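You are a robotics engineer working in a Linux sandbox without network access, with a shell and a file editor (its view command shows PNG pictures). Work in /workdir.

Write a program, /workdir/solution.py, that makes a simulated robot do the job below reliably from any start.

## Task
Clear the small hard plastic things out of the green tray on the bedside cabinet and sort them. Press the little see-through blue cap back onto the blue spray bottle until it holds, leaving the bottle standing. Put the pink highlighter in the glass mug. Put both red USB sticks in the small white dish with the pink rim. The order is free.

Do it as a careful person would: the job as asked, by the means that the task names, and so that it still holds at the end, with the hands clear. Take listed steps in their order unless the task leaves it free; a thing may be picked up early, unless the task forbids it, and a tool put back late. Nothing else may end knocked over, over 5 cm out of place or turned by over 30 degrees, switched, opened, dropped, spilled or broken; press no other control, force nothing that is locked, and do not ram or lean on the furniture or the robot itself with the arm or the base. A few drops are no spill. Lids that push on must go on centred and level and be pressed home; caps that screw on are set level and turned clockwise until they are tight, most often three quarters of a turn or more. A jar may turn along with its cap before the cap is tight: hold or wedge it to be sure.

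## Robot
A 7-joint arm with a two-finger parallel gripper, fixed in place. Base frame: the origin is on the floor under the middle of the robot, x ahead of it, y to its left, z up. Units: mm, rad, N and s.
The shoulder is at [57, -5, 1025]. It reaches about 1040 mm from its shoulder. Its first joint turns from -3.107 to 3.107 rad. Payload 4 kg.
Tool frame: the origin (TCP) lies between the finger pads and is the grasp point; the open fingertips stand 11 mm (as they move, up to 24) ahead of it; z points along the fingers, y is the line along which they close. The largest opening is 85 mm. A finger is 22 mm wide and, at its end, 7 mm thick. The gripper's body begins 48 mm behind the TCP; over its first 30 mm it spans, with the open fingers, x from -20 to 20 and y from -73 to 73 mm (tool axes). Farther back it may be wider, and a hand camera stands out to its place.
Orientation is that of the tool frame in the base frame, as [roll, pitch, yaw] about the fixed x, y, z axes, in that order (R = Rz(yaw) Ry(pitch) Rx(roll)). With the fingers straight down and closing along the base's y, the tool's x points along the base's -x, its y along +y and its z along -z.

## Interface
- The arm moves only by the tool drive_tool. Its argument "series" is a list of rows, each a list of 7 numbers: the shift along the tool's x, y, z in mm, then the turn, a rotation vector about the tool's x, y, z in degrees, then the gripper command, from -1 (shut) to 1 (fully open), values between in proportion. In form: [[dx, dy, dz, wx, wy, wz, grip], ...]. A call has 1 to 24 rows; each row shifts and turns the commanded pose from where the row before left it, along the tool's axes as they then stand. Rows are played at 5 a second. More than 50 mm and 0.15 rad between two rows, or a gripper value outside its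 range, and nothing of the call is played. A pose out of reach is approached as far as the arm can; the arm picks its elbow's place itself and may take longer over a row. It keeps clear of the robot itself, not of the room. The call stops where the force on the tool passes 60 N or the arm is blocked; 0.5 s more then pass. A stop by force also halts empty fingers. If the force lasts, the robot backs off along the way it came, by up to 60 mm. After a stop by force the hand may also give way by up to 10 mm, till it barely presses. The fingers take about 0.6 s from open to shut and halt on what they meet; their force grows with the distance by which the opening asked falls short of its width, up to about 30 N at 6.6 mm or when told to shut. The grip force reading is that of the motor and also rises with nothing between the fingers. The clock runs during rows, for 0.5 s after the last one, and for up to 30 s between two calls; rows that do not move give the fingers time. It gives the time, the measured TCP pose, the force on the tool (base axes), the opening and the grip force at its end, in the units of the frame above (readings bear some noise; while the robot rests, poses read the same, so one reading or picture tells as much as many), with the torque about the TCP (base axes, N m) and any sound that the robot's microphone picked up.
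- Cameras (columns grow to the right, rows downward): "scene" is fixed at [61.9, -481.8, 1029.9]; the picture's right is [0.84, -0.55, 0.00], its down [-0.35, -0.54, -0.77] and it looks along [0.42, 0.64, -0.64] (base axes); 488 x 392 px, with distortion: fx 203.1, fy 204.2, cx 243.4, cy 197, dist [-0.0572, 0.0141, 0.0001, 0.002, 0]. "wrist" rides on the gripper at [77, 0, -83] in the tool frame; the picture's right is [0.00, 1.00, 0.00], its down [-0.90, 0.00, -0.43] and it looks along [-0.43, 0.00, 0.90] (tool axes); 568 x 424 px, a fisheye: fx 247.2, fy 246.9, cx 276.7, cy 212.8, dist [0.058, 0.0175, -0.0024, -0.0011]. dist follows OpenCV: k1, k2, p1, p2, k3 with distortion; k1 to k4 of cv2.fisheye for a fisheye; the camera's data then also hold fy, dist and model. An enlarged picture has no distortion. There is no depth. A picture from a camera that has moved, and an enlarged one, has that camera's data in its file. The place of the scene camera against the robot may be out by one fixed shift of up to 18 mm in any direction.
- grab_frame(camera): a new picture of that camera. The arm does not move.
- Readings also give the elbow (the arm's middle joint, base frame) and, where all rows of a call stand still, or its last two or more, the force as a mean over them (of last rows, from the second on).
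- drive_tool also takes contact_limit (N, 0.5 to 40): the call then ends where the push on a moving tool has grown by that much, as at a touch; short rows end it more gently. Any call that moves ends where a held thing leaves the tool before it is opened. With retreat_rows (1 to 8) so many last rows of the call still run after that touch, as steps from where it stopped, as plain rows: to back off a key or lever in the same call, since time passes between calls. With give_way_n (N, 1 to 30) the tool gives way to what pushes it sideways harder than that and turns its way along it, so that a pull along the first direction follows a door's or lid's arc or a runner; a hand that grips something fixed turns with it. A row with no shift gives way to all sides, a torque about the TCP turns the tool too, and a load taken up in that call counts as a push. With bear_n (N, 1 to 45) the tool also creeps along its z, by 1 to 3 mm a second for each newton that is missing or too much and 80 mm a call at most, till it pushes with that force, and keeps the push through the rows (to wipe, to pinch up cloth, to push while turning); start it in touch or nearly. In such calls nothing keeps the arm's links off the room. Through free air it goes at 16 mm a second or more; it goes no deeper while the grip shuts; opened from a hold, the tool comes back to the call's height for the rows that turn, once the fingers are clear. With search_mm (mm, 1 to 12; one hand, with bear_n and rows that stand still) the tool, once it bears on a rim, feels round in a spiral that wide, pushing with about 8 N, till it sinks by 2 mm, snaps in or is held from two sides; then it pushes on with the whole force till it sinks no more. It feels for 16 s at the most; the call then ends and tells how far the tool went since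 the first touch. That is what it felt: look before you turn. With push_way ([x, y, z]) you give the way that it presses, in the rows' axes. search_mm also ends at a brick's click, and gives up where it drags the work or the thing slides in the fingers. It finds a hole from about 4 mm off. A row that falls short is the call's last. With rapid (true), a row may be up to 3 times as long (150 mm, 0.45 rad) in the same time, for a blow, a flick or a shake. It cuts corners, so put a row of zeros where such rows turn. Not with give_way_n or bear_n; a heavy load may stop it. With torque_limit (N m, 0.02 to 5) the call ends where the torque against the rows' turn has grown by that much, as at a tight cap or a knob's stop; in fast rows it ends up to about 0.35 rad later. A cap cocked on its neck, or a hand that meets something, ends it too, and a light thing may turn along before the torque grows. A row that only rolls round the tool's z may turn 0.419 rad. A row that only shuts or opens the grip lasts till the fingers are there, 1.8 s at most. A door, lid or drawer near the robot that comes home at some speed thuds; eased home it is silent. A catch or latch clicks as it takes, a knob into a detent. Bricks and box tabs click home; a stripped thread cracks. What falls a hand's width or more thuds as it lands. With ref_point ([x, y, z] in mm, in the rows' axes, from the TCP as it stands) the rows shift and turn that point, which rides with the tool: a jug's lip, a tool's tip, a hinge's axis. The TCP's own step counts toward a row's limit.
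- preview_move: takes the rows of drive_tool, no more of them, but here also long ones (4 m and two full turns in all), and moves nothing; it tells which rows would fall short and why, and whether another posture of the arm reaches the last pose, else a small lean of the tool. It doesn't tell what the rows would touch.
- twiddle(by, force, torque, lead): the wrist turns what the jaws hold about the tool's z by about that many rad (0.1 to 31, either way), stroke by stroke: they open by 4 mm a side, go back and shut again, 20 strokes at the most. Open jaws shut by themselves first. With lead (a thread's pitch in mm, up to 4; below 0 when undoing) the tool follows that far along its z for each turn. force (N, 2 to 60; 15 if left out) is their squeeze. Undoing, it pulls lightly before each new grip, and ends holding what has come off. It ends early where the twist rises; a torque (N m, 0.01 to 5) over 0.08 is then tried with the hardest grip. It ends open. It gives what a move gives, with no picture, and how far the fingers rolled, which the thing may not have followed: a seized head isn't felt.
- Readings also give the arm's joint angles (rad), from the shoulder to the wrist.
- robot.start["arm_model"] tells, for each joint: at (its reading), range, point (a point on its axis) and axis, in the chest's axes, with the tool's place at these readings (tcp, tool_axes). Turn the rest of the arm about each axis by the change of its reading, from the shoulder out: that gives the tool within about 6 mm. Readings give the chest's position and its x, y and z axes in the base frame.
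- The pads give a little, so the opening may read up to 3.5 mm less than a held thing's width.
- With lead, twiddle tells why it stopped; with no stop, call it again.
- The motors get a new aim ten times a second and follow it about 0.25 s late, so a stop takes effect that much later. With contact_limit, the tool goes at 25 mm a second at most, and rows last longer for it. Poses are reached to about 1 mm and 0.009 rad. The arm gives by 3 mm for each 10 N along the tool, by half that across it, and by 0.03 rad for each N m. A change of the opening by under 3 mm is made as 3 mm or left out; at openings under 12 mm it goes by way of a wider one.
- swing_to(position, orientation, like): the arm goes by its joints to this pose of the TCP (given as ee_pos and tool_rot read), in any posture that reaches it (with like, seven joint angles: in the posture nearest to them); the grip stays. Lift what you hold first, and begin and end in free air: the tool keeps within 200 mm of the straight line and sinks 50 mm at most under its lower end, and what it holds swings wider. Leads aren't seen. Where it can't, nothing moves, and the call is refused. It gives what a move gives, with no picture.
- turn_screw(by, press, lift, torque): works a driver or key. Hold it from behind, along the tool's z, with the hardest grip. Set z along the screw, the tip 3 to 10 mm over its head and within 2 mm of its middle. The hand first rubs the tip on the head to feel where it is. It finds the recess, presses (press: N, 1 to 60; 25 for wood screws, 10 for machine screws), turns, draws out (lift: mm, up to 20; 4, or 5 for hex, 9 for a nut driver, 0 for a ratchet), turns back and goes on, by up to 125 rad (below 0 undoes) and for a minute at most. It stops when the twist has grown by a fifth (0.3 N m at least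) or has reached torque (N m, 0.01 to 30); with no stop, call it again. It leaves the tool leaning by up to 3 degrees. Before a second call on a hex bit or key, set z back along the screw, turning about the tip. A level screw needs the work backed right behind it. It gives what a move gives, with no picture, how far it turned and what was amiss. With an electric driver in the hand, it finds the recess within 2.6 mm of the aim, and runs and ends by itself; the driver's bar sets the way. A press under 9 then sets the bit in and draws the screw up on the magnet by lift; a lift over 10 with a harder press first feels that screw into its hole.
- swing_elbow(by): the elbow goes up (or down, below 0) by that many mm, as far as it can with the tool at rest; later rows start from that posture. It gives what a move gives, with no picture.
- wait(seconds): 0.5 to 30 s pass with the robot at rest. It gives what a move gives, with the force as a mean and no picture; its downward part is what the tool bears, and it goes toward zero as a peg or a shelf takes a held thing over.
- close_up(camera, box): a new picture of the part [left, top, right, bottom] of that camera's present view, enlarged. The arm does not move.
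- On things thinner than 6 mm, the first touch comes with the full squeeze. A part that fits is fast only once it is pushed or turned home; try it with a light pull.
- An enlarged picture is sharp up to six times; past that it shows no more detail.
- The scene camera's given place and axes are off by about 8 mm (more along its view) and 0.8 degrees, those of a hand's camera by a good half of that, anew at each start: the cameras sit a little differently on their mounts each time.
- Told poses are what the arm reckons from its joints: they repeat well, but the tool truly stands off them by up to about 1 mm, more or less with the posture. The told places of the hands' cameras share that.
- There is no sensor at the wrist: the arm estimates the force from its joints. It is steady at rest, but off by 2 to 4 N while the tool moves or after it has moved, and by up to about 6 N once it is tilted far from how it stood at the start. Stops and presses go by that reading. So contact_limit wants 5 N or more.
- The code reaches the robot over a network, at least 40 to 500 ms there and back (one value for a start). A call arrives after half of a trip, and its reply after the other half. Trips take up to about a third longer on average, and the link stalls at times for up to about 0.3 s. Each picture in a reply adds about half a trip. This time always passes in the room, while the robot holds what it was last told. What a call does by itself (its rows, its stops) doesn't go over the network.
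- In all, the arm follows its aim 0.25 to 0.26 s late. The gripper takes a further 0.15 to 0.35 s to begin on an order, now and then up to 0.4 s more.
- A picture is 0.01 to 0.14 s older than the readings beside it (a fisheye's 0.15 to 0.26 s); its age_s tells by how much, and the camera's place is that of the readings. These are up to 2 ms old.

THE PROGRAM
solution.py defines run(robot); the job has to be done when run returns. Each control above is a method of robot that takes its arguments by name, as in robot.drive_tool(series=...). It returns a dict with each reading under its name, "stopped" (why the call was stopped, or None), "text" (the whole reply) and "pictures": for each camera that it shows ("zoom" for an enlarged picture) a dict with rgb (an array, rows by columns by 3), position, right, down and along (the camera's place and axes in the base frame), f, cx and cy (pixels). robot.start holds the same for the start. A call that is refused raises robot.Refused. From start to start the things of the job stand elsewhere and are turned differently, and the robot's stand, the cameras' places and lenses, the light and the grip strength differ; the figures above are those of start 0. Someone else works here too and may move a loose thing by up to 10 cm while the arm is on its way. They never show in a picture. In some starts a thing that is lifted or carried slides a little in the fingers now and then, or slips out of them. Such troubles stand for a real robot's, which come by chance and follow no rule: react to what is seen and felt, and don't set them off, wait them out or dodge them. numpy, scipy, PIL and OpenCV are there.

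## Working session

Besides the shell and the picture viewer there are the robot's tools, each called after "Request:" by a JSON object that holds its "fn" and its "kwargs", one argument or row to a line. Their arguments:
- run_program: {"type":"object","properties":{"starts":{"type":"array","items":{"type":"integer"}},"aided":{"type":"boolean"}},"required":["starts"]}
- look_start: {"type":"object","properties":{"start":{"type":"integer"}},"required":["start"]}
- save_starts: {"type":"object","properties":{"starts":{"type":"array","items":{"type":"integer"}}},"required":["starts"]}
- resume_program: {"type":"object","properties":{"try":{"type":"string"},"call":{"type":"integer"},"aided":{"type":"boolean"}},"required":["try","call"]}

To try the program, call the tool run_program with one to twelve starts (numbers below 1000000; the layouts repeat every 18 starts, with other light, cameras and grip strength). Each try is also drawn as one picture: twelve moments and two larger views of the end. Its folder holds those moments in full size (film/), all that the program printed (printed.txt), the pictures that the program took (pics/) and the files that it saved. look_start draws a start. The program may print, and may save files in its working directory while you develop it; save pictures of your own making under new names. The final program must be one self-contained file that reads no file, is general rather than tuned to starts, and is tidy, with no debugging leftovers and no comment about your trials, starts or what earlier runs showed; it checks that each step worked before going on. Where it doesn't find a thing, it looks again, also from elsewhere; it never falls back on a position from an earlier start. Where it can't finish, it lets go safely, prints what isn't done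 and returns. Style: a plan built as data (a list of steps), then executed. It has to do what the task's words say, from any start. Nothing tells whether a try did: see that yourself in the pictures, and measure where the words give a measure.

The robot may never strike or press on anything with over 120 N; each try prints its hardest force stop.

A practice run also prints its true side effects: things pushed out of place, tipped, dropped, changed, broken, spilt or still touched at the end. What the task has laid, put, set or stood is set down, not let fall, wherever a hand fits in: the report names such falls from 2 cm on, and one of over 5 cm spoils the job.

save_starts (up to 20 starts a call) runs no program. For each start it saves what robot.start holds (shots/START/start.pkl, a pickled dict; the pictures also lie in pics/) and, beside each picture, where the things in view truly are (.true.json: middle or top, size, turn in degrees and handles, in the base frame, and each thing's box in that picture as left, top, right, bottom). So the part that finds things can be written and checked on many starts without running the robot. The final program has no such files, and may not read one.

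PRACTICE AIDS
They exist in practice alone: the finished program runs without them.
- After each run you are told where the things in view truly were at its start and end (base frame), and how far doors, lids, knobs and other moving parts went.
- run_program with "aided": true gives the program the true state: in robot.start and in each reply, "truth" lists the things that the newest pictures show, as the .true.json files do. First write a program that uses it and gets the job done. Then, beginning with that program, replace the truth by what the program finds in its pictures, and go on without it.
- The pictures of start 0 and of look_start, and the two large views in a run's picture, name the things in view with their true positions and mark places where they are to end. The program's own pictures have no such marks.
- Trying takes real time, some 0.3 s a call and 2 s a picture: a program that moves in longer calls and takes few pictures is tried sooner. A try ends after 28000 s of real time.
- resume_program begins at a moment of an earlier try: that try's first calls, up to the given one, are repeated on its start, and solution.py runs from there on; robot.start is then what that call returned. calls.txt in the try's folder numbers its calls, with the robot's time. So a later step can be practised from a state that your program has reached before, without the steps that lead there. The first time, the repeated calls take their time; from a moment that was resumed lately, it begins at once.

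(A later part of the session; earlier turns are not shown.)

```bash
cd /workdir; grep -E "DROP|SETBACK (pick|lay|set|stand|press|let|sur)|confirm.*False|inspect|left the" runs/021_start20/notes.txt | cut -c1-200; echo;  grep -E "DROP|SETBACK (pick|lay|set|stand|press|let|sur)|confirm.*False|inspect|left the" runs/021_start21/notes.txt | cut -c1-200 | head -40; grep "read top" runs/021_start21/notes.txt | tail -3
```

```text
[24] inspect highlighter (array([662.2, -95.1, 485.1]), array([ 1.2, -0.1,  1.1]), 'yaw -45.0', [0.0, 0.0, 1.0], ['0.99', '0.85'])
[30] DROP highlighter [622.  -59.2 529.5]
[33] SETBACK pick the highlighter slipped out of the fingers
[46] inspect highlighter (array([662. , -94. , 485.2]), array([1. , 0. , 1.2]), 'yaw -46.0', [0.0, 0.0, 1.0], ['0.97', '0.97'])
[51]     drive_tool {} stopped in row 6: the held thing left the too [] [623.  -57.5 553.2] [ 0.9  0.4 -2.3] 0.0
[52] SETBACK pick the highlighter slipped out of the fingers
[65] inspect highlighter (array([663.2, -80.8, 485.3]), array([0.2, 0.2, 1.3]), 'yaw -46.9', [0.0, 0.0, 1.0], ['0.66', '0.83'])
[70]     drive_tool {} stopped in row 6: the held thing left the too [] [629.5 -44.8 550. ] [ 0.   0.9 -4.1] 0.0
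[71] SETBACK pick the highlighter slipped out of the fingers
[85] inspect highlighter (array([659.3, -77. , 494.5]), array([ 1.3, -0. , -0.5]), 'yaw -45.2', [-0.18, 0.0, 0.98], ['0.82', '0.82'])
[90]     drive_tool {} stopped in row 5: the held thing left the too [] [626.5 -43.9 565.6] [ 1.8  0.8 -2.8] 0.0
[91] SETBACK pick the highlighter slipped out of the fingers
[106] inspect USB stick (array([ 653.3, -129.3,  481.6]), array([ 0.2, -0.2,  1.6]), 'yaw -45.0', [0.0, 0.0, 1.0], ['0.99', '0.99'])
[113] DROP USB stick [429.8  69.3 548.9]
[116] SETBACK in inspect the USB stick slipped out of the fingers
[116] SETBACK lay_in_dish the USB stick slipped out of the fingers
[131] inspect USB stick (array([679.3, -72.7, 479.1]), array([-0.8,  1.4, -0.9]), 'yaw -45.3', [0.0, -0.0, 1.0], ['0.93', '0.96'])
[131] SETBACK pick there is no room for the hand at the USB stick
[145] inspect USB stick (array([680.7, -74.2, 479.5]), array([ 0.7, -0.1, -0.2]), 'yaw -45.0', [0.04, 0.0, 1.0], ['0.97', '0.93'])
[145] SETBACK pick there is no room for the hand at the USB stick
[161] inspect USB stick (array([680.5, -73.9, 479.8]), array([ 0.4,  0.1, -0.2]), 'yaw -45.4', [0.0, 0.0, 1.0], ['0.97', '0.92'])
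[161] SETBACK pick there is no room for the hand at the USB stick
[177] inspect USB stick (array([680.8, -74.2, 480. ]), array([ 0.7, -0.2, -0. ]), 'yaw -45.5', [0.0, 0.0, 1.0], ['0.97', '0.92'])
[177] SETBACK pick there is no room for the hand at the USB stick
[191] inspect cap (array([ 718.4, -151.4,  476.4]), array([0.4, 0.6, 0.4]), 'yaw 148.5', [-0.0, -0.0, 1.0], ['0.96', '0.87'])
[197] DROP cap [ 712.9 -155.3  530.6]
[200] SETBACK pick the cap slipped out of the fingers
[212] inspect cap (array([ 718.3, -151.2,  476.5]), array([0.3, 0.8, 0.5]), 'yaw 146.9', [-0.0, -0.0, 1.0], ['0.93', '0.88'])
[222] inspect spray bottle (array([674.5, 245.5, 472.3]), array([0.5, 0.5, 0.8]), 'yaw -0.0', [0.0, -0.0, 1.0], ['0.95', '0.85'])
[272] inspect spray bottle (array([674.4, 245.8, 472.7]), array([ 0.4, -0.2,  1.2]), 'yaw 0.0', [0.0, -0.0, 1.0], ['0.85', '0.76'])
[278] inspect highlighter (array([657.8, -75.6, 494.8]), array([ 0.8, -0.6, -0.2]), 'yaw -44.7', [-0.19, 0.0, 0.98], ['0.79', '0.82'])
[289] inspect mug (array([713. , 162.7, 474.8]), array([-0.2,  0.5,  2.8]), 'yaw -0.0', [-0.0, -0.0, 1.0], ['0.76', '0.90'])
[307] inspect USB stick (array([680.3, -73.9, 481.8]), array([0.2, 0.1, 1.8]), 'yaw -45.4', [0.0, 0.0, 1.0], ['0.94', '0.99'])
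[312] DROP USB stick [685.3 -80.2 542.4]
[315] SETBACK pick the USB stick slipped out of the fingers
[331] inspect USB stick (array([685.3, -69.8, 481.1]), array([1. , 0.4, 1.1]), 'yaw -76.3', [0.0, 0.0, 1.0], ['0.99', '0.99'])
[341] inspect dish (array([432.4,  84.9, 471.1]), array([ 0.4, -1.1, -0.9]), 'yaw 0.0', [-0.0, 0.0, 1.0], ['0.76', '0.83'])
[345] confirm dish False 0.28 [ 0.3 -0.1 -0.9] off: ['0.29', '0.16', '0.38', '0.25', '0.21', '0.21']
[345] SETBACK lay_in_dish the dish is no longer where it was
[360] inspect dish (array([433.5,  88. , 471. ]), array([ 0.5, -1. , -1. ]), 'yaw 0.0', [-0.0, 0.0, 1.0], ['0.75', '0.87'])
[364] confirm dish False 0.24 [ 0.3 -0.  -0.5] off: ['0.32', '0.22', '0.27', '0.15', '0.23', '0.24']
[364] SETBACK lay_in_dish the dish is no longer where it was
[378] inspect dish (array([433.7,  91.8, 471.1]), array([ 0.7, -1.2, -0.9]), 'yaw -0.0', [-0.0, 0.0, 1.0], ['0.66', '0.82'])
[382] confirm dish False 0.28 [1.9 0.9 0.1] off: ['0.42', '0.32', '0.20', '0.19', '0.18', '0.28']
[382] SETBACK lay_in_dish the dish is no longer where it was
[404] inspect USB stick (array([ 677.1, -104.5,  482.5]), array([ 0.7, -0.6,  2.5]), 'yaw -59.8', [-0.0, 0.0, 1.0], ['0.79', '0.99'])
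[414] inspect dish (array([435.6,  95.9, 471.3]), array([ 1.6, -0.1, -0.7]), 'yaw 0.0', [-0.0, 0.0, 1.0], ['0.65', '0.87'])

[24] inspect highlighter (array([697.8, -60.9, 485. ]), array([ 0.8, -0.9,  1. ]), 'yaw -45.1', [0.0, -0.0, 1.0], ['0.93', '0.99'])
[30] DROP highlighter [658.2 -26.  530. ]
[33] SETBACK pick the highlighter slipped out of the fingers
[47] inspect highlighter (array([697.1, -59.3, 484.4]), array([ 1.1, -0.3,  0.4]), 'yaw -46.4', [0.0, -0.0, 1.0], ['0.86', '0.99'])
[58] inspect mug (array([747.5, 197.5, 473.3]), array([-1.7,  0.3,  1.3]), 'yaw -0.0', [-0.0, -0.0, 1.0], ['0.72', '0.69'])
[78] inspect USB stick (array([688.1, -92.6, 481.7]), array([0. , 1.5, 1.7]), 'yaw -45.0', [-0.0, 0.0, 1.0], ['0.99', '0.99'])
[85] DROP USB stick [519.1 110.9 549.4]
[88] SETBACK in inspect the USB stick slipped out of the fingers
[88] SETBACK lay_in_dish the USB stick slipped out of the fingers
[104] inspect USB stick (array([715.2, -38.5, 479.3]), array([ 0.2,  0.6, -0.7]), 'yaw -44.9', [0.0, 0.0, 1.0], ['0.99', '0.99'])
[110] DROP USB stick [713.8 -37.1 525.3]
[113] SETBACK pick the USB stick slipped out of the fingers
[126] inspect USB stick (array([714.1, -40. , 480. ]), array([ 0.2,  0.1, -0. ]), 'yaw -43.7', [0.0, -0.0, 1.0], ['0.99', '0.99'])
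[136] inspect dish (array([527.2, 124.7, 470. ]), array([-0.8,  0.7, -2. ]), 'yaw -0.0', [0.0, -0.0, 1.0], ['0.87', '0.80'])
[140] confirm dish False 0.08 [0.6 2.  0.1] off: ['0.11', '0.13', '0.13', '0.18', '0.11', '0.11']
[140] SETBACK lay_in_dish the dish is no longer where it was
[151] inspect dish (array([529.9, 129.3, 469.9]), array([-1.1,  0.3, -2.1]), 'yaw -0.0', [0.0, -0.0, 1.0], ['0.89', '0.82'])
[155] confirm dish False 0.14 [-0.2  0.8 -0.3] off: ['0.12', '0.07', '0.13', '0.18', '0.13', '0.05']
[155] SETBACK lay_in_dish the dish is no longer where it was
[168] inspect dish (array([531.5, 132.4, 471. ]), array([ 1.5,  0.4, -1. ]), 'yaw -0.0', [-0.0, 0.0, 1.0], ['0.73', '0.79'])
[186] inspect cap (array([ 752.6, -115.8,  475.7]), array([-0.4,  1.2, -0.3]), 'yaw 151.5', [-0.0, 0.0, 1.0], ['0.94', '0.85'])
[191] DROP cap [ 746.8 -119.3  546. ]
[194] SETBACK pick the cap slipped out of the fingers
[208] inspect cap (array([ 756.8, -124.1,  487.4]), array([-0.2,  1.9, -0.5]), 'yaw -11.7', [-1.0, 0.04, 0.01], ['0.83', '0.92'])
[208] SETBACK pick there is no room for the hand at the cap
[224] inspect cap (array([ 756.9, -124.5,  486.4]), array([-0. ,  1.5, -1.4]), 'yaw 0.6', [-0.99, 0.16, 0.01], ['0.81', '0.90'])
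[224] SETBACK pick there is no room for the hand at the cap
[240] inspect cap (array([ 757.1, -124.8,  486. ]), array([ 0.2,  1.2, -1.8]), 'yaw -3.8', [-1.0, 0.08, 0.01], ['0.83', '0.89'])
[240] SETBACK pick there is no room for the hand at the cap
[258] inspect cap (array([ 756.9, -124.3,  486.6]), array([-0. ,  1.7, -1.2]), 'yaw -34.9', [-1.0, 0.02, 0.01], ['0.84', '0.91'])
[258] SETBACK pick there is no room for the hand at the cap
[274] inspect cap (array([ 756.9, -124.5,  486.5]), array([-0.1,  1.6, -1.3]), 'yaw -10.7', [-1.0, 0.06, 0.02], ['0.83', '0.90'])
[274] SETBACK pick there is no room for the hand at the cap
[291] inspect cap (array([ 757. , -124.7,  486.2]), array([ 0.1,  1.4, -1.6]), 'yaw -72.7', [-1.0, 0.0, 0.02], ['0.84', '0.90'])
[291] SETBACK pick there is no room for the hand at the cap
[307] inspect cap (array([ 756.9, -124.3,  486.8]), array([-0.1,  1.7, -1. ]), 'yaw -39.9', [-1.0, 0.01, 0.01], ['0.85', '0.91'])
[307] SETBACK pick there is no room for the hand at the cap
[324] inspect cap (array([ 756.9, -124.3,  486.8]), array([-0. ,  1.7, -1. ]), 'yaw -157.8', [-1.0, -0.05, 0.01], ['0.85', '0.90'])
[324] SETBACK pick there is no room for the hand at the cap
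[340] inspect cap (array([ 756.7, -124.4,  486.7]), array([-0.3,  1.7, -1.2]), 'yaw -78.1', [-1.0, 0.0, 0.01], ['0.86', '0.89'])
[349] read top 472.3 True 2 spra[-0.4  0.6  0.8] dish[ 0.4 -0.3  0.3] mug[-0.1  0.9  0.3] trayNone USB [-0.6 -3.2  0.6] capNone
[366] read top 472.3 True 2 spra[-0.   1.5  0.8] dish[0.2 0.  0.3] mug[-0.3  0.9  0.3] trayNone capNone USB [ 0.7  5.9 -3.4]
[382] read top 472.3 True 2 spra[-0.3  0.7  0.8] dish[ 0.3 -0.2  0.3] mug[-0.2  1.   0.3] trayNone capNone USB [ 0.6  5.7 -3.4]
```

```bash
cd /workdir && wc -l src/*.py && cat src/a_geometry.py src/b_models.py
```

```text
   94 src/a_geometry.py
   37 src/b_models.py
  160 src/c_vision.py
  230 src/d_things.py
  131 src/e_scene.py
  144 src/f_arm.py
  195 src/g_worker.py
  287 src/h_skills.py
 1278 total
"""Clear the tray: cap onto the spray bottle, highlighter into the mug, USB sticks into the dish.

Things are found by colour in the wrist camera and measured by fitting their outlines. The camera's
mount and colour cast are first measured on the gripper itself. Lengths are in mm, angles in degrees.
"""
from collections import namedtuple
from contextlib import suppress
from itertools import product

import cv2
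import numpy as np
from scipy.ndimage import gaussian_filter, gaussian_filter1d, map_coordinates
from scipy.spatial.transform import Rotation

X, Y, Z = np.eye(3)


class Setback(Exception):
    """A step did not work out; it may be tried again."""


# ---------------------------------------------------------------- geometry

class Pose:
    """A rigid placement. `a @ b` chains two poses, `a @ points` places points."""

    def __init__(self, position=(0, 0, 0), axes=np.eye(3)):
        self.p, self.R = np.array(position, float), np.array(axes, float)

    def __matmul__(self, other):
        if isinstance(other, Pose):
            return Pose(self @ other.p, self.R @ other.R)
        return np.asarray(other) @ self.R.T + self.p

    def __add__(self, shift):
        return Pose(self.p + shift, self.R)

    def inverse(self):
        return Pose(-self.R.T @ self.p, self.R.T)

    def toward(self, other, share):
        return Pose(self.p + share * (other.p - self.p), self.R @ turn(share * self.turn_to(other)))

    def turn_to(self, other):
        return Rotation.from_matrix(self.R.T @ other.R).as_rotvec(degrees=True)


def turn(degrees):
    return Rotation.from_rotvec(degrees, degrees=True).as_matrix()


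def norm(vector):
    return np.linalg.norm(vector, axis=-1)


def unit(vector):
    return vector / np.maximum(norm(vector), 1e-9)[..., None]


def heading(vector):
    return np.degrees(np.arctan2(vector[1], vector[0]))


def level(bearing):
    return turn(bearing * Z) @ X


def wrapped(angle):
    return (angle + 180) % 360 - 180


def flat(vector):
    return vector * (X + Y)


def downward(yaw, tilt):
    """Tool axes: fingers down, camera on the side `yaw`, fingers swung toward that side by `tilt`."""
    return turn(yaw * Z) @ np.diag([1.0, -1.0, -1.0]) @ turn(tilt * Y)


def arc(radius, height, start=0, end=360, count=72):
    angles = np.radians(np.linspace(start, end, count))
    return np.column_stack([radius * np.cos(angles), radius * np.sin(angles), np.full(count, height)])


def lathe(*profile):
    """Points on a round body about z, from its (radius, height) pairs."""
    return np.vstack([arc(radius, height) for radius, height in profile])


def box(low, high):
    return np.array(list(product(*zip(low, high))), float)


# ---------------------------------------------------------------- the hand

CAMERA = Pose((77, 0, -83.3), turn(-25.49 * Y) @ turn(90 * Z))


def mirrored(*edges):
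    """Straight edges (start, end, darker side) of one half of the gripper, and those of the other."""
    return [(np.linspace(start, end, 12) * half, np.array(dark) * half)
            for start, end, dark in edges for half in ((1, 1, 1), (1, -1, 1))]


OPEN_EDGES = mirrored(((11, 49.24, -23.5), (11, 49.24, -7.5), Y),        # the pad's light side face
                      ((11, 44.15, -23.5), (11, 44.15, 4.5), -Y),
                      ((11, 44.9, -26.59), (11, 48.4, -26.59), -Z),
                      ((-11, 42.66, -23.5), (-11, 42.66, 4.5), Y),       # its far edge and its tip
                      ((-5, 42.66, 10.94), (5, 42.66, 10.94), Y),
                      ((9.78, 6.7, -48.48), (9.78, 14, -48.48), -Z),     # the palm and its notch
                      ((9.78, 1, -50.34), (9.78, 4.8, -49.31), -Z))
SHUT_EDGES = mirrored(((11, 5.67, -10.5), (11, 5.67, 9.5), Y),
                      ((11, 1.5, -13.59), (11, 4.8, -13.59), -Z))

TIP = 24.3          # how far the fingertips stand ahead of the TCP when they grip
FULLY_OPEN = 85


def hand_balls(opening):
    """The fingers, palm, camera and wrist as balls (x, y, z, radius) in the tool frame."""
    half = opening / 2
    finger = [(x, half + 3.4, z, 3.5) for x in (-7.5, 0, 7.5) for z in (TIP - 3.5, 14, 7, 0, -8)]
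    finger += [(x, half + min(9.5, 17 - 0.7 * z), z, 4.5) for x in (-3.5, 3.5) for z in (16, 10, 3, -5, -13)]
    finger += [(0, half + 14, -24, 13), (0, half + 31, -36, 13), (8, half + 12, -42, 13),
               (-8, half + 12, -42, 13), (0, 50, -65, 22), (0, 20, -68, 22)]
    trunk = [(77, 0, -92, 24), (50, 0, -110, 26), (0, 0, -100, 40)]
    trunk += [(0, 0, z, 48) for z in range(-310, -130, 40)]
    return np.vstack([finger, np.array(finger) * (1, -1, 1, 1), trunk])
```

```bash
cd /workdir && cat src/f_arm.py src/g_worker.py
```

```text
# ---------------------------------------------------------------- the arm

class Arm:
    """Moves, grips and takes pictures. `held` is the thing in the fingers, posed in the tool frame."""

    def __init__(self, robot):
        self.robot, self.reply = robot, robot.start
        self.opening, self.held, self.heard_snap = FULLY_OPEN, None, False
        self.mount, self.white = CAMERA, (1, 1, 1)
        self.told_mount, self.looks = CAMERA, 0
        self.lens = robot.start["pictures"]["wrist"]
        model = robot.start["arm_model"]
        shoulder, elbow, wrist = np.array(model["point"])[1::2]
        self.shoulder = robot.start["chest position"] + shoulder
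        self.span = norm(elbow - shoulder) + norm(wrist - elbow)
        self.hand_length = norm(model["tcp"] - wrist)

    @property
    def pose(self):
        return Pose(self.reply["ee_pos"], Rotation.from_euler("xyz", self.reply["tool_rot"]).as_matrix())

    @property
    def width(self):
        return self.reply["gripper_width"]

    def winding(self, pose):
        """How far the last joint is turned from its stop at this pose: 0 to 360."""
        return (heading(pose.R[:, 1]) - 90 - heading(pose @ (-self.hand_length * Z))) % 360

    def reaches(self, pose):
        wrist = pose @ (-self.hand_length * Z)
        return 300 < norm(wrist - self.shoulder) < self.span - 12 and 16 < self.winding(pose) < 335

    def play(self, steps, **options):
        rows = [[*map(float, step), 2 * self.opening / FULLY_OPEN - 1] for step in steps]
        for first in range(0, len(rows), 24):
            self.reply = self.robot.drive_tool(series=rows[first:first + 24], **options)
            self.heard_snap |= "snap" in self.reply["text"]
            if self.reply["stopped"]:
                break
        if self.held and "left the tool" in str(self.reply["stopped"]):
            self.reply = self.robot.wait(seconds=1)
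        if self.held and self.width < 5:
            name, self.held = self.held.kind.name, None
            raise Setback(f"the {name} slipped out of the fingers")

    def rest(self):
        self.play(np.zeros((2, 6)))

    def shift(self, vector, pace):
        """Shift the aim by this vector, whether or not the tool can follow."""
        count = int(np.ceil(norm(vector) / pace))
        self.play([np.append(vector @ self.pose.R / count, np.zeros(3))] * count + [np.zeros(6)] * 2)

    def steps(self, goals, pace):
        """Rows that lead through the goals, easing in and out of each leg."""
        poses = [self.pose]
        for goal in goals:
            start = poses[-1]
            count = int(np.ceil(1.5 * max(norm(goal.p - start.p) / pace, norm(start.turn_to(goal)) / 8, 1e-6)))
            poses += [start.toward(goal, s * s * (3 - 2 * s)) for s in np.arange(1, count + 1) / count]
        return [np.append(a.inverse() @ b.p, a.turn_to(b)) for a, b in zip(poses, poses[1:])]

    def move(self, *goals, within=1.5, pace=45):
        """Move through free air and come to rest at the last goal."""
        goal = goals[-1]
        for _ in range(4):
            self.play(self.steps(goals, pace) + [np.zeros(6)] * 2)
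            miss, askew = norm(goal.p - self.pose.p), norm(self.pose.turn_to(goal))
            if self.reply["stopped"] or miss > 25 or (miss < within and askew < 0.5 + within / 2):
                break
            goals = [goal]
        if miss > 4 or askew > 4:
            raise Setback("the arm did not get where it was sent")

    def touch(self, goal, force, pace=6):
        """Move gently toward the goal. Tells whether something was touched on the way."""
        self.play(self.steps([goal], pace) + [np.zeros(6)], contact_limit=force)
        return bool(self.reply["stopped"])

    def press(self, gap, force):
        """Cross a small gap, press down with this force and go back. Gives the pose at the deepest.

        The arm gives outward under the load, so the aim leans inward to keep the tool in its place.
        """
        step, unloaded = -3 * (Z + 0.3 * unit(flat(self.pose.p))), self.reply["wrist_force"][2]
        self.shift(-gap * Z, 1)
        for count in range(1, 7):
            self.shift(step, 1.5)
            if self.reply["wrist_force"][2] - unloaded > force:
                break
        deepest = self.pose
        self.shift(-count * step, 3)
        return deepest

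    def swing(self, goal):
        """Go by the joints, into a posture with the elbow up. Tells whether that could be done."""
        like = [np.radians(heading(goal.p)), 0.6, 0, 1.9, 0, 0.6, np.radians(self.winding(goal) - 180)]
        angles = Rotation.from_matrix(goal.R).as_euler("xyz")
        try:
            self.reply = self.robot.swing_to(position=goal.p.tolist(), orientation=angles.tolist(), like=like)
        except self.robot.Refused:
            return False
        self.rest()
        return True

    def open(self, opening):
        self.held = None
        if opening != self.opening:
            self.opening = opening
            self.rest()

    def picture(self, point, radius):
        """An enlarged wrist picture of the ball of this radius round this point."""
        local = (self.pose @ self.mount).inverse() @ point
        angle = np.arctan2(norm(local[:2]), local[2])
        centre = (self.lens["cx"], self.lens["cy"]) + self.lens["f"] * angle * unit(local[:2])
        half = int(np.clip(self.lens["f"] * np.arctan(radius / norm(local)), 47, 205))
        x, y = np.clip(centre, half, np.array(self.lens["rgb"].shape[1::-1]) - half - 1).astype(int).tolist()
        return self.robot.close_up(camera="wrist", box=[x - half, y - half, x + half, y + half])["pictures"]["zoom"]

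    def look(self, point, radius):
        """A view of that ball. The tool's pose is taken from the picture's data, which are the steadier."""
        picture = self.picture(point, radius)
        told = Pose(picture["position"], np.column_stack([picture[axis] for axis in ("right", "down", "along")]))
        self.looks += 1
        self.told_mount = self.told_mount.toward(self.pose.inverse() @ told, 1 / self.looks)
        return View(picture, told @ self.told_mount.inverse(), self.mount, self.white)

    def look_down(self):
        """A picture of all that lies under the hand."""
        return self.look(self.pose @ (-20, 0, 300), 380)

    def calibrate(self):
        """Measure the camera's mount and colour cast. Tells whether the gripper showed well enough."""
        self.open(0)
        shut = self.picture(self.pose @ (11, 0, 3), 32)
        self.open(FULLY_OPEN)
        mount = measure_mount(self.picture(self.pose @ (11, 0, -15), 58), shut)
        if mount.support > 0.7:
            self.mount, self.white = mount.pose, measure_white(shut, mount.pose)
        return mount.support > 0.7


# ---------------------------------------------------------------- looking and lining up

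Way = namedtuple("Way", "cost pose opening")        # a tool pose for working on a thing; low cost is best

# How a thing is come at: the height from which it is measured, the height and radius of the part looked
# at, the sideways offsets of the two looks, and the room that the hand must and should have there.
Approach = namedtuple("Approach", "hover height radius sides least room")
APPROACHES = {
    PEN: Approach(65, 0, 85, (45, 0), 1, 5),
    STICK: Approach(65, 0, 50, (45, 0), 1, 5),
    CAP: Approach(65, 13, 42, (45, 0), 1, 5),
    MUG: Approach(100, 55, 90, (45, 0), 0, 12),
    DISH: Approach(38, 22, 80, (30, 0), -1.5, 3),
    BOTTLE: Approach(44, 165, 36, (25, -25), 0, 15),
    TRAY: Approach(45, 12, 140, (45, 0), 0, 8),
}
OVERVIEW = 320


class Worker:
    """The arm together with what it knows of the scene."""

    def __init__(self, robot):
        self.arm, self.scene = Arm(robot), None
        self.tight_spots = []       # where a grasp has failed

    def find_cabinet(self):
        """Look round for the red and pink things, then from above them for the top that they are on."""
        arm, calibrated = self.arm, False
        for bearing in (0, 25, -25, 50, -50):
            axes = downward(bearing + 212, -12)
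            ahead, aside = level(bearing), level(bearing + 90)
            station = Pose(arm.shoulder + 380 * ahead - 200 * Z, axes)
            if not arm.swing(station + -60 * aside):
                continue
            calibrated = calibrated or arm.calibrate()
            views = []
            for side in (-60, 60):
                arm.move(station + side * aside)
                views.append(arm.look_down())
            spot = triangulate(views, [tidy(reddish(view), 2) for view in views])
            if spot is None or not 400 < norm(spot - arm.shoulder) < 1100:
                continue
            spot, views = spot - 11 * Z, []
            for side in (0, 120):
                arm.move(Pose(spot + OVERVIEW * Z - 60 * ahead + side * aside, axes))
                calibrated = calibrated or arm.calibrate()
                views.append(arm.look_down())
            self.scene = Scene.around(spot, views)
            if self.scene and calibrated:
                return
        raise Setback("the cabinet with the things on it is not to be seen")

    def survey(self, enough):
        """Look over the whole top, and again from other places till `enough(scene)` holds."""
        arm, scene = self.arm, self.scene
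        for places in (((60, 10), (-60, 10)), ((-140, 50), (120, 50)), ((110, -70), (-110, -70))):
            stations = [Pose(scene.top @ (x, y, OVERVIEW), downward(scene.front + 5, -10)) for x, y in places]
            if not all(map(arm.reaches, stations)):
                continue
            views = []
            for station in sorted(stations, key=lambda pose: norm(pose.p - arm.pose.p)):
                self.travel(station)
                if not arm.held:
                    arm.open(FULLY_OPEN)
                views.append(arm.look(scene.top @ (0, 20, 30), 0.72 * scene.length))
            scene.read(views)
            if not (enough(scene) or scene.all(CAP) or scene.cap_on_bottle or arm.held):
                self.look_for_cap_on_bottle()
            if enough(scene):
                return

    def look_for_cap_on_bottle(self):
        """See whether the cap is down on its seat, or only rests on the bottle and so is still loose."""
        def ways(bottle):
            return [Way(abs(swing) / 20, Pose(bottle.pose @ (0, 0, BUTTON_TOP + 12), axes), FULLY_OPEN)
                    for swing in range(-90, 180, 10) for axes in [downward(self.scene.front + swing, -15)]]

        if not self.scene.all(BOTTLE):
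            return
        bottle, way = self.choose(BOTTLE, ways)
        bottle, views = self.inspect(bottle, way.pose)
        height = bottle and cap_height(bottle.pose, views)
        if height and abs(height - SEAT) < 1.2:
            self.scene.cap_on_bottle = True
        elif height and height > SEAT:
            self.scene.replace(None, Thing(CAP, bottle.pose + height * Z))

    def balls(self, opening=None):
        """The room that the hand takes with what it holds."""
        hand, held = hand_balls(self.arm.width if opening is None else opening), self.arm.held
        if not held:
            return hand
        load = held.kind.balls()
        return np.vstack([hand, np.column_stack([held.pose @ load[:, :3], load[:, 3]])])

    def travel(self, goal):
        """Rise, cross as low as is clear, and come down to the goal."""
        arm, scene, here, balls = self.arm, self.scene, self.arm.pose, self.balls()
        wound = arm.winding(goal) - arm.winding(here)
        lowest = max(here.p[2], goal.p[2])
        for height in np.arange(lowest, max(scene.top.p[2] + OVERVIEW, lowest + 1), 30):
            route = [pose + (height - pose.p[2]) * Z for pose in (here, goal)]
            room = np.clip(scene.clearance(balls, route) - 2, 4, 15)
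            if abs(wound) > 130:
                yaw = heading(here.R[:, 1]) + 90 + wound / 2
                route.insert(1, Pose((route[0].p + route[1].p) / 2, downward(yaw, 0)))
            poses = [a.toward(b, share) for a, b in zip(route, route[1:]) for share in np.linspace(0, 1, 25)]
            if scene.clearance(balls, poses) > room:
                break
        arm.move(*route, goal)

    def choose(self, kind, ways, near=None):
        """The best thing of this kind and way to it that the arm can come down to without touching."""
        def extra(way):
            return min(norm(near.turn_to(way.pose)) / 6 + norm(near.p - way.pose.p) / 10, 3) if near else 0

        hover, *_, least, room = APPROACHES[kind]
        options = [(way.cost + extra(way), thing, way) for thing in self.scene.free(kind) for way in ways(thing)]
        best, lowest = None, np.inf
        for cost, thing, way in sorted(options, key=lambda option: option[0]):
            descent = [way.pose + share * hover * Z for share in (0, 0.1, 0.22, 0.4, 0.62, 1)]
            if cost < lowest and self.arm.reaches(descent[0]) and self.arm.reaches(descent[-1]):
                gap = self.scene.clearance(self.balls(way.opening), descent, None if kind in (MUG, TRAY) else thing)
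                cost += 10 * max(1 - gap / room, 0)
                if gap > least and cost < lowest:
                    best, lowest = (thing, way), cost
        if best is None:
            raise Setback(f"there is no room for the hand at the {kind.name}" if options
                          else f"the {kind.name} is not to be seen")
        return best

    def inspect(self, thing, goal):
        """Measure a thing from two places above the goal, and note where it is now."""
        arm, (hover, height, radius, sides, *_) = self.arm, APPROACHES[thing.kind]
        station = goal + hover * Z

        def merit(across):
            aside = station + sides[0] * across
            room = self.scene.clearance(self.balls(), [aside])
            return arm.reaches(aside), min(room, 20), across @ (arm.pose.p - station.p)

        across, views = max(station.R[:, 1], -station.R[:, 1], key=merit), []
        for side in sides:
            self.travel(station + side * across)
            views.append(arm.look(thing.pose @ (height * Z), radius))
        seen = measure(thing, views)
        self.scene.replace(thing, seen)
        return seen, views

    def line_up(self, kind, ways):
        """Go above the best of the `ways(thing)` to a thing of this kind, and measure the thing and
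        the hold from there, till the choice stands. Gives the thing and the way."""
        seen = goal = None
        for _ in range(6):
            if not self.scene.free(kind):
                self.survey(lambda scene: scene.free(kind))
            thing, way = self.choose(kind, ways, near=goal)
            if thing is seen and norm(way.pose.p - goal.p) < 18 and norm(goal.turn_to(way.pose)) < 10:
                return thing, way
            goal = way.pose
            if not self.arm.held:
                self.arm.open(way.opening)
            seen, _ = self.inspect(thing, goal)
            if self.arm.held:
                self.check_hold()
            if not seen:
                self.survey(lambda scene: scene.free(kind))
        raise Setback(f"the hand could not be lined up with the {kind.name}")

    def confirm(self, thing):
        """Take a last look from close by, as someone may have moved the thing."""
        approach = APPROACHES[thing.kind]
        if not still_there(thing, self.arm.look(thing.pose @ (approach.height * Z), approach.radius)):
            self.scene.replace(thing)
            raise Setback(f"the {thing.kind.name} is no longer where it was")

    def check_hold(self):
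        """Measure how the held thing lies in the fingers; it may have slid or swung."""
        arm, (kind, before) = self.arm, self.arm.held
        view = arm.look(arm.pose @ (before @ kind.middle), kind.radius + 15)
        pads = Pose((0, 0, TIP - 7))
        slack, reaches = ((4, 4, 4, 6, 6, 0), NEAR + (0.5,)) if kind is CAP else ((6, 3, 0.5, 6, 6, 6), NEAR)
        pivot = before.inverse() @ pads.p
        found = kind.fit([view], [view.tool @ before], reaches[1:], slack, pivot)
        if found.support < 0.6:
            guesses = [view.tool @ (pads @ Pose(axes=turn(swing * Y)) @ pads.inverse() @ before + slide * Z)
                       for swing in (0, -10, 10, -22, 22, -36, 36, -50) for slide in (0, 5, 10)]
            found = kind.fit([view], guesses, reaches, slack, pivot)
        if found.support < 0.3:
            arm.rest()
            raise Setback(f"the {kind.name} cannot be made out in the fingers")
        arm.held = Thing(kind, view.tool.inverse() @ found.pose)
```

```bash
cd /workdir && cat src/h_skills.py
```

```text
# ---------------------------------------------------------------- taking and putting

GRIP_WIDTHS = {PEN: (12, 19), STICK: (6.5, 21), CAP: (20, 25.5)}


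def slant(axis):
    """How far a direction in the tool frame leans from the fingers' way toward the camera's side."""
    return np.degrees(np.arctan2(axis[0], axis[2]))


def fingertips(opening):
    return box((-11, -opening / 2 - 6, TIP), (11, opening / 2 + 6, TIP))


def grasp(cost, point, depth, yaw, tilt, opening, lean=0):
    """The way that has the fingertips on both sides of the point, and this far down past it."""
    axes = turn(lean * level(yaw)) @ downward(yaw, tilt)
    lowest = (fingertips(opening) @ axes.T)[:, 2].min()
    return Way(cost, Pose(point - flat(TIP * axes[:, 2]) - (depth + lowest) * Z, axes), opening)


def pen_grasps(pen, front):
    """Near one end and from aslant, so that the other end can be made to point down."""
    for end, shift, tilt, lean, gap in product((1, -1), (33, 27, 39, 20), (35, 28, 42), (0, -8, 8), (14, 8)):
        along = end * pen.R[:, 0]
        cost = (end < 0) + abs(shift - 33) / 6 + abs(tilt - 35) / 7 + abs(lean) / 2 + (14 - gap) / 4
        yield grasp(cost, pen.p - shift * along, 6.5, heading(along), tilt, 17 + gap, lean)


def stick_grasps(stick, front):
    """Across the red part, whether it lies flat or on its edge."""
    width, depth = (17, 3) if abs(stick.R[2, 2]) > 0.7 else (9, 6)
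    for end, shift, tilt, lean, gap in product((1, -1), (3, -3, 9, -9), (12, 22, 2, -12, 32), (0, -8, 8), (14, 8)):
        cost = (end < 0) + abs(shift - 3) / 6 + abs(tilt - 12) / 7 + abs(lean) / 2 + (14 - gap) / 4
        yield grasp(cost, stick @ (shift * X), depth, heading(end * stick.R[:, 0]), tilt, width + gap, lean)


def cap_grasps(cap, front):
    """From above if it stands. If it has fallen over, from so far aslant that it can be given a quarter turn."""
    middle, mouth = cap @ CAP.middle, -cap.R[:, 2]
    if abs(mouth[2]) > 0.7:
        tilts, depth = ((-15, -24), 7.7) if mouth[2] < 0 else ((45, -45), 10)
        for swing, tilt, opening in product(range(-180, 180, 15), tilts, (44, 33)):
            cost = abs(swing) / 30 + (tilt != tilts[0]) * 2 + (44 - opening) / 6
            yield grasp(cost, middle, depth, front + swing, tilt, opening)
        return
    for end, tilt, opening in product((1, -1), (45, 0, -20, 20), (40, 32)):
        cost = (tilt != 45) * 15 + abs(tilt) / 20 + (40 - opening) / 6
        yield grasp(cost, middle + 2 * mouth, 8.5, heading(end * mouth), end * tilt, opening)


def drags(thing, cost):
    """The shut fingertips on top of the thing."""
    top = np.append((thing.pose @ thing.kind.middle)[:2], (thing.pose @ thing.kind.points)[:, 2].max())
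    for yaw in range(0, 360, 30):
        yield grasp(cost, top, 0, heading(thing.pose.R[:, 0]) + yaw, 0, 0)


def drag_clear(worker, thing, way):
    """With the fingertips lightly on it, slide the thing to where it has more room."""
    arm, scene = worker.arm, worker.scene

    def room(shift):
        moved = thing.pose + shift
        return scene.clearance(thing.kind.balls(), [moved], thing) - norm(moved.p - scene.top.p) / 10

    print(f"The {thing.kind.name} lies too tight to be grasped and is slid aside.")
    arm.touch(way.pose + -8 * Z, 5, pace=3)
    arm.shift(-2 * Z, 1)
    arm.shift(max((24 * level(bearing) for bearing in range(0, 360, 15)), key=room), 3)
    arm.shift(40 * Z, 10)


def pick(worker, kind):
    """Take up the loose thing of this kind that is easiest to get at, and see how it is held.
    Where there is no room for that, only make room."""
    arm, grasps = worker.arm, {PEN: pen_grasps, STICK: stick_grasps, CAP: cap_grasps}[kind]

    def ways(thing):
        tight = any(norm(thing.pose.p - spot) < 8 for spot in worker.tight_spots)
        return [*grasps(thing.pose, worker.scene.front), *drags(thing, -5 if tight else 30)]

    thing, way = worker.line_up(kind, ways)
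    arm.open(way.opening)
    arm.move(way.pose + 25 * Z, within=0.8)
    worker.confirm(thing)
    if not way.opening:
        worker.tight_spots.clear()
        return drag_clear(worker, thing, way)
    if arm.touch(way.pose, 8):
        if arm.pose.p[2] > way.pose.p[2] + 4:
            worker.tight_spots.append(thing.pose.p)
            raise Setback(f"the fingers met something above the {kind.name}")
        arm.move(arm.pose + 1.5 * Z, within=3)
    arm.open(0)
    if not GRIP_WIDTHS[kind][0] < arm.width < GRIP_WIDTHS[kind][1]:
        arm.open(way.opening)
        raise Setback(f"the fingers did not close on the {kind.name}")
    worker.scene.replace(thing)
    in_tool = arm.pose.inverse() @ thing.pose
    arm.held = Thing(kind, in_tool + -(in_tool @ kind.middle)[1] * Y)
    arm.move(arm.pose + 45 * Z, within=3, pace=20)
    worker.check_hold()


def resting(arm, spot, axes):
    """The tool pose with these axes that has the held thing centred on the spot and just down on it."""
    kind, pose = arm.held
    balls = kind.balls()
    centres = pose @ balls[:, :3] @ axes.T
    points = np.vstack([pose @ kind.points, fingertips(0)]) @ axes.T
    lowest = min(points[:, 2].min(), centres[:, 2].min() - 4)
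    return Pose(spot - flat(centres.mean(axis=0)) - lowest * Z, axes)


def lower(worker, place, way, hover, early):
    """Come down till the held thing touches the place, no more than `early` too high, and let go there."""
    arm = worker.arm
    arm.move(way.pose + max(arm.pose.p[2] - way.pose.p[2], hover) * Z, way.pose + hover * Z)
    arm.touch(way.pose + -8 * Z, 5)
    if arm.pose.p[2] > way.pose.p[2] + early:
        raise Setback(f"the {arm.held.kind.name} met something on its way down")
    if place.kind is not TRAY:
        worker.confirm(place)
    arm.open(way.opening)


def stand_in_mug(worker):
    """Lower the held highlighter into the mug till it touches the bottom, and let it lean."""
    arm = worker.arm

    def ways(mug):
        pen = arm.held.pose
        along = pen.R[:, 0] * np.sign(pen.R[:, 0] @ (pen.p - TIP * Z))
        for swing in range(-90, 180, 15):
            axes = downward(worker.scene.front + swing, np.clip(15 - slant(along), -45, 0))
            bottom = mug.pose.p + MUG_FLOOR * Z + 40 * flat(axes @ along)
            yield Way(abs(swing) / 30, Pose(bottom - axes @ (pen.p + 60 * along), axes), 30)

    lower(worker, *worker.line_up(MUG, ways), APPROACHES[MUG].hover, early=20)
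    arm.move(arm.pose + (20 * Z - 70 * arm.pose.R[:, 2]), within=3)


def lay_in_dish(worker):
    """Set the held USB stick down in the dish, to one side, which leaves room for the other."""
    arm = worker.arm

    def ways(dish):
        along = arm.held.pose.R[:, 0]
        tilt = np.clip(90 - slant(along * np.sign(along[0])), -20, 35)
        for swing, side in product(range(-180, 180, 15), (15, -15, 19, -19, 24, -24, 30, -30)):
            axes = downward(heading(arm.pose.R[:, 1]) + 90 + swing, tilt)
            spot = dish.pose.p + DISH_FLOOR * Z + side * axes[:, 1]
            yield Way(abs(swing) / 45 + abs(side) / 2, resting(arm, spot, axes), arm.width + 7)

    lower(worker, *worker.line_up(DISH, ways), 22, early=14)
    arm.move(arm.pose + 70 * Z, within=3)


def set_down(worker):
    """Set the held thing on a free part of the tray; the cap upright, if the wrist can turn that far,
    or else on its side with its closed end toward the robot, from where it can be turned further."""
    arm, (kind, pose) = worker.arm, worker.arm.held
    axis = -pose.R[:, 2] if kind is CAP else pose.R[:, 0]

    def ways(tray):
        for lie, yaw, x, y in product((0, 90, -90), range(0, 360, 15), (0, -50, 50), (0, -35, 35)):
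            tilt = wrapped(lie - slant(axis))
            if abs(tilt) < 55 and (lie or kind is CAP):
                axes = downward(yaw, np.clip(tilt, -48, 48))
                cost = abs(wrapped(yaw - heading(arm.pose.R[:, 1]) - 90)) / 90 + (abs(x) + abs(y)) / 30
                if lie and kind is CAP:
                    cost += 20 - 8 * (axes @ axis) @ unit(flat(tray.pose.p))
                yield Way(cost, resting(arm, tray.pose @ (x, y, TRAY_FLOOR), axes), arm.width + 12)

    tray, way = worker.choose(TRAY, ways)
    worker.travel(way.pose + APPROACHES[TRAY].hover * Z)
    lower(worker, tray, way, 25, early=15)
    arm.move(arm.pose + 60 * Z, within=3)


def press_on_bottle(worker):
    """Centre the held cap over the spray button, lower it onto its seat and press till it snaps."""
    arm = worker.arm

    def ways(bottle):
        for swing in range(-90, 180, 10):
            axes = downward(worker.scene.front + swing, -slant(-arm.held.pose.R[:, 2]))
            yield Way(abs(swing) / 20, Pose(bottle.pose.p + SEAT * Z - axes @ arm.held.pose.p, axes), 40)

    def rim_at(height):
        return seat + (height - SEAT) * Z

    if not -5 < slant(-arm.held.pose.R[:, 2]) < 33:
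        return set_down(worker)
    bottle, way = worker.line_up(BOTTLE, ways)
    seat, arm.heard_snap = way.pose, False
    arm.move(rim_at(BUTTON_TOP + 12), within=0.6)
    worker.confirm(bottle)
    if arm.touch(rim_at(STEP_TOP + 3), 5, pace=2):
        raise Setback("the cap did not pass over the spray button")
    sight = (seat @ arm.mount).p - (seat @ arm.held.pose).p
    for offset in [0 * X] * 2 + [0.7 * level(bearing) for bearing in (0, 180, 60, 240, 120, 300)]:
        arm.move(rim_at(STEP_TOP + 1.5) + offset, within=0.4, pace=4)
        pressed = arm.press(3, 12)
        height = SEAT + pressed.p[2] - seat.p[2]
        if height < SEAT - 4:
            raise Setback("the bottle did not bear the cap")
        if arm.heard_snap or height < (SEAT + STEP_TOP) / 2:
            arm.touch(rim_at(SEAT - 1) + offset, 5, pace=1.5)
            arm.open(way.opening)
            return arm.move(arm.pose + 50 * Z, within=3)
        # The pictures are least sure along the line of sight, and the height felt tells that error.
        seat += np.clip(height - STEP_TOP, -1, 1) * sight / sight[2]
    raise Setback("the cap did not snap on")


def let_go(worker):
    """Come straight down till something is touched, and open the fingers there."""
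    arm = worker.arm
    arm.touch(arm.pose + (worker.scene.top.p[2] - arm.pose.p[2]) * Z, 5)
    arm.open(arm.width + 12)
    rise(worker)


def rise(worker):
    """Go straight up, clear of everything."""
    arm = worker.arm
    arm.shift(10 * Z, 3)
    arm.move(arm.pose + max(worker.scene.top.p[2] + 230 - arm.pose.p[2], 40) * Z, within=3)


# ---------------------------------------------------------------- the plan

Step = namedtuple("Step", "goal take place put done")

PLAN = [
    Step("the highlighter is in the mug", PEN, MUG, stand_in_mug,
         lambda scene: scene.pen_in_mug),
    Step("one USB stick is in the dish", STICK, DISH, lay_in_dish,
         lambda scene: scene.sticks_in_dish >= 1),
    Step("both USB sticks are in the dish", STICK, DISH, lay_in_dish,
         lambda scene: scene.sticks_in_dish >= 2 and not scene.free(STICK)),
    Step("the cap is fast on the standing bottle", CAP, BOTTLE, press_on_bottle,
         lambda scene: scene.cap_on_bottle and scene.all(BOTTLE)),
]
ROUNDS, TRIES = 3, 4


def attempt(action, worker, *arguments):
    """Carry out an action. After a setback, tell of it and get the hand clear."""
    try:
        return action(worker, *arguments)
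    except (Setback, worker.arm.robot.Refused) as trouble:
        print(f"Setback: {trouble}.")
    with suppress(Setback):
        rise(worker)


def carry_out(step, worker):
    """Try a step till a fresh survey shows it done, or the tries are used up. The hand ends empty."""
    def ready(scene):
        return step.done(scene) or (scene.free(step.take) and scene.all(step.place))

    if not ready(worker.scene):
        attempt(Worker.survey, worker, ready)
    for _ in range(TRIES):
        if step.done(worker.scene) or not ready(worker.scene):
            return
        attempt(pick, worker, step.take)
        for put in (step.put, step.put, step.put, set_down, let_go):
            if worker.arm.held:
                attempt(put, worker)
        attempt(Worker.survey, worker, ready)


def run(robot):
    worker = Worker(robot)
    try:
        worker.find_cabinet()
    except Setback as trouble:
        print(f"Nothing was done: {trouble}.")
        return
    for step in PLAN * ROUNDS:
        carry_out(step, worker)
    left = [step.goal for step in PLAN if not step.done(worker.scene)]
    print("Not achieved: " + "; ".join(left) + "." if left else "All done.")
```

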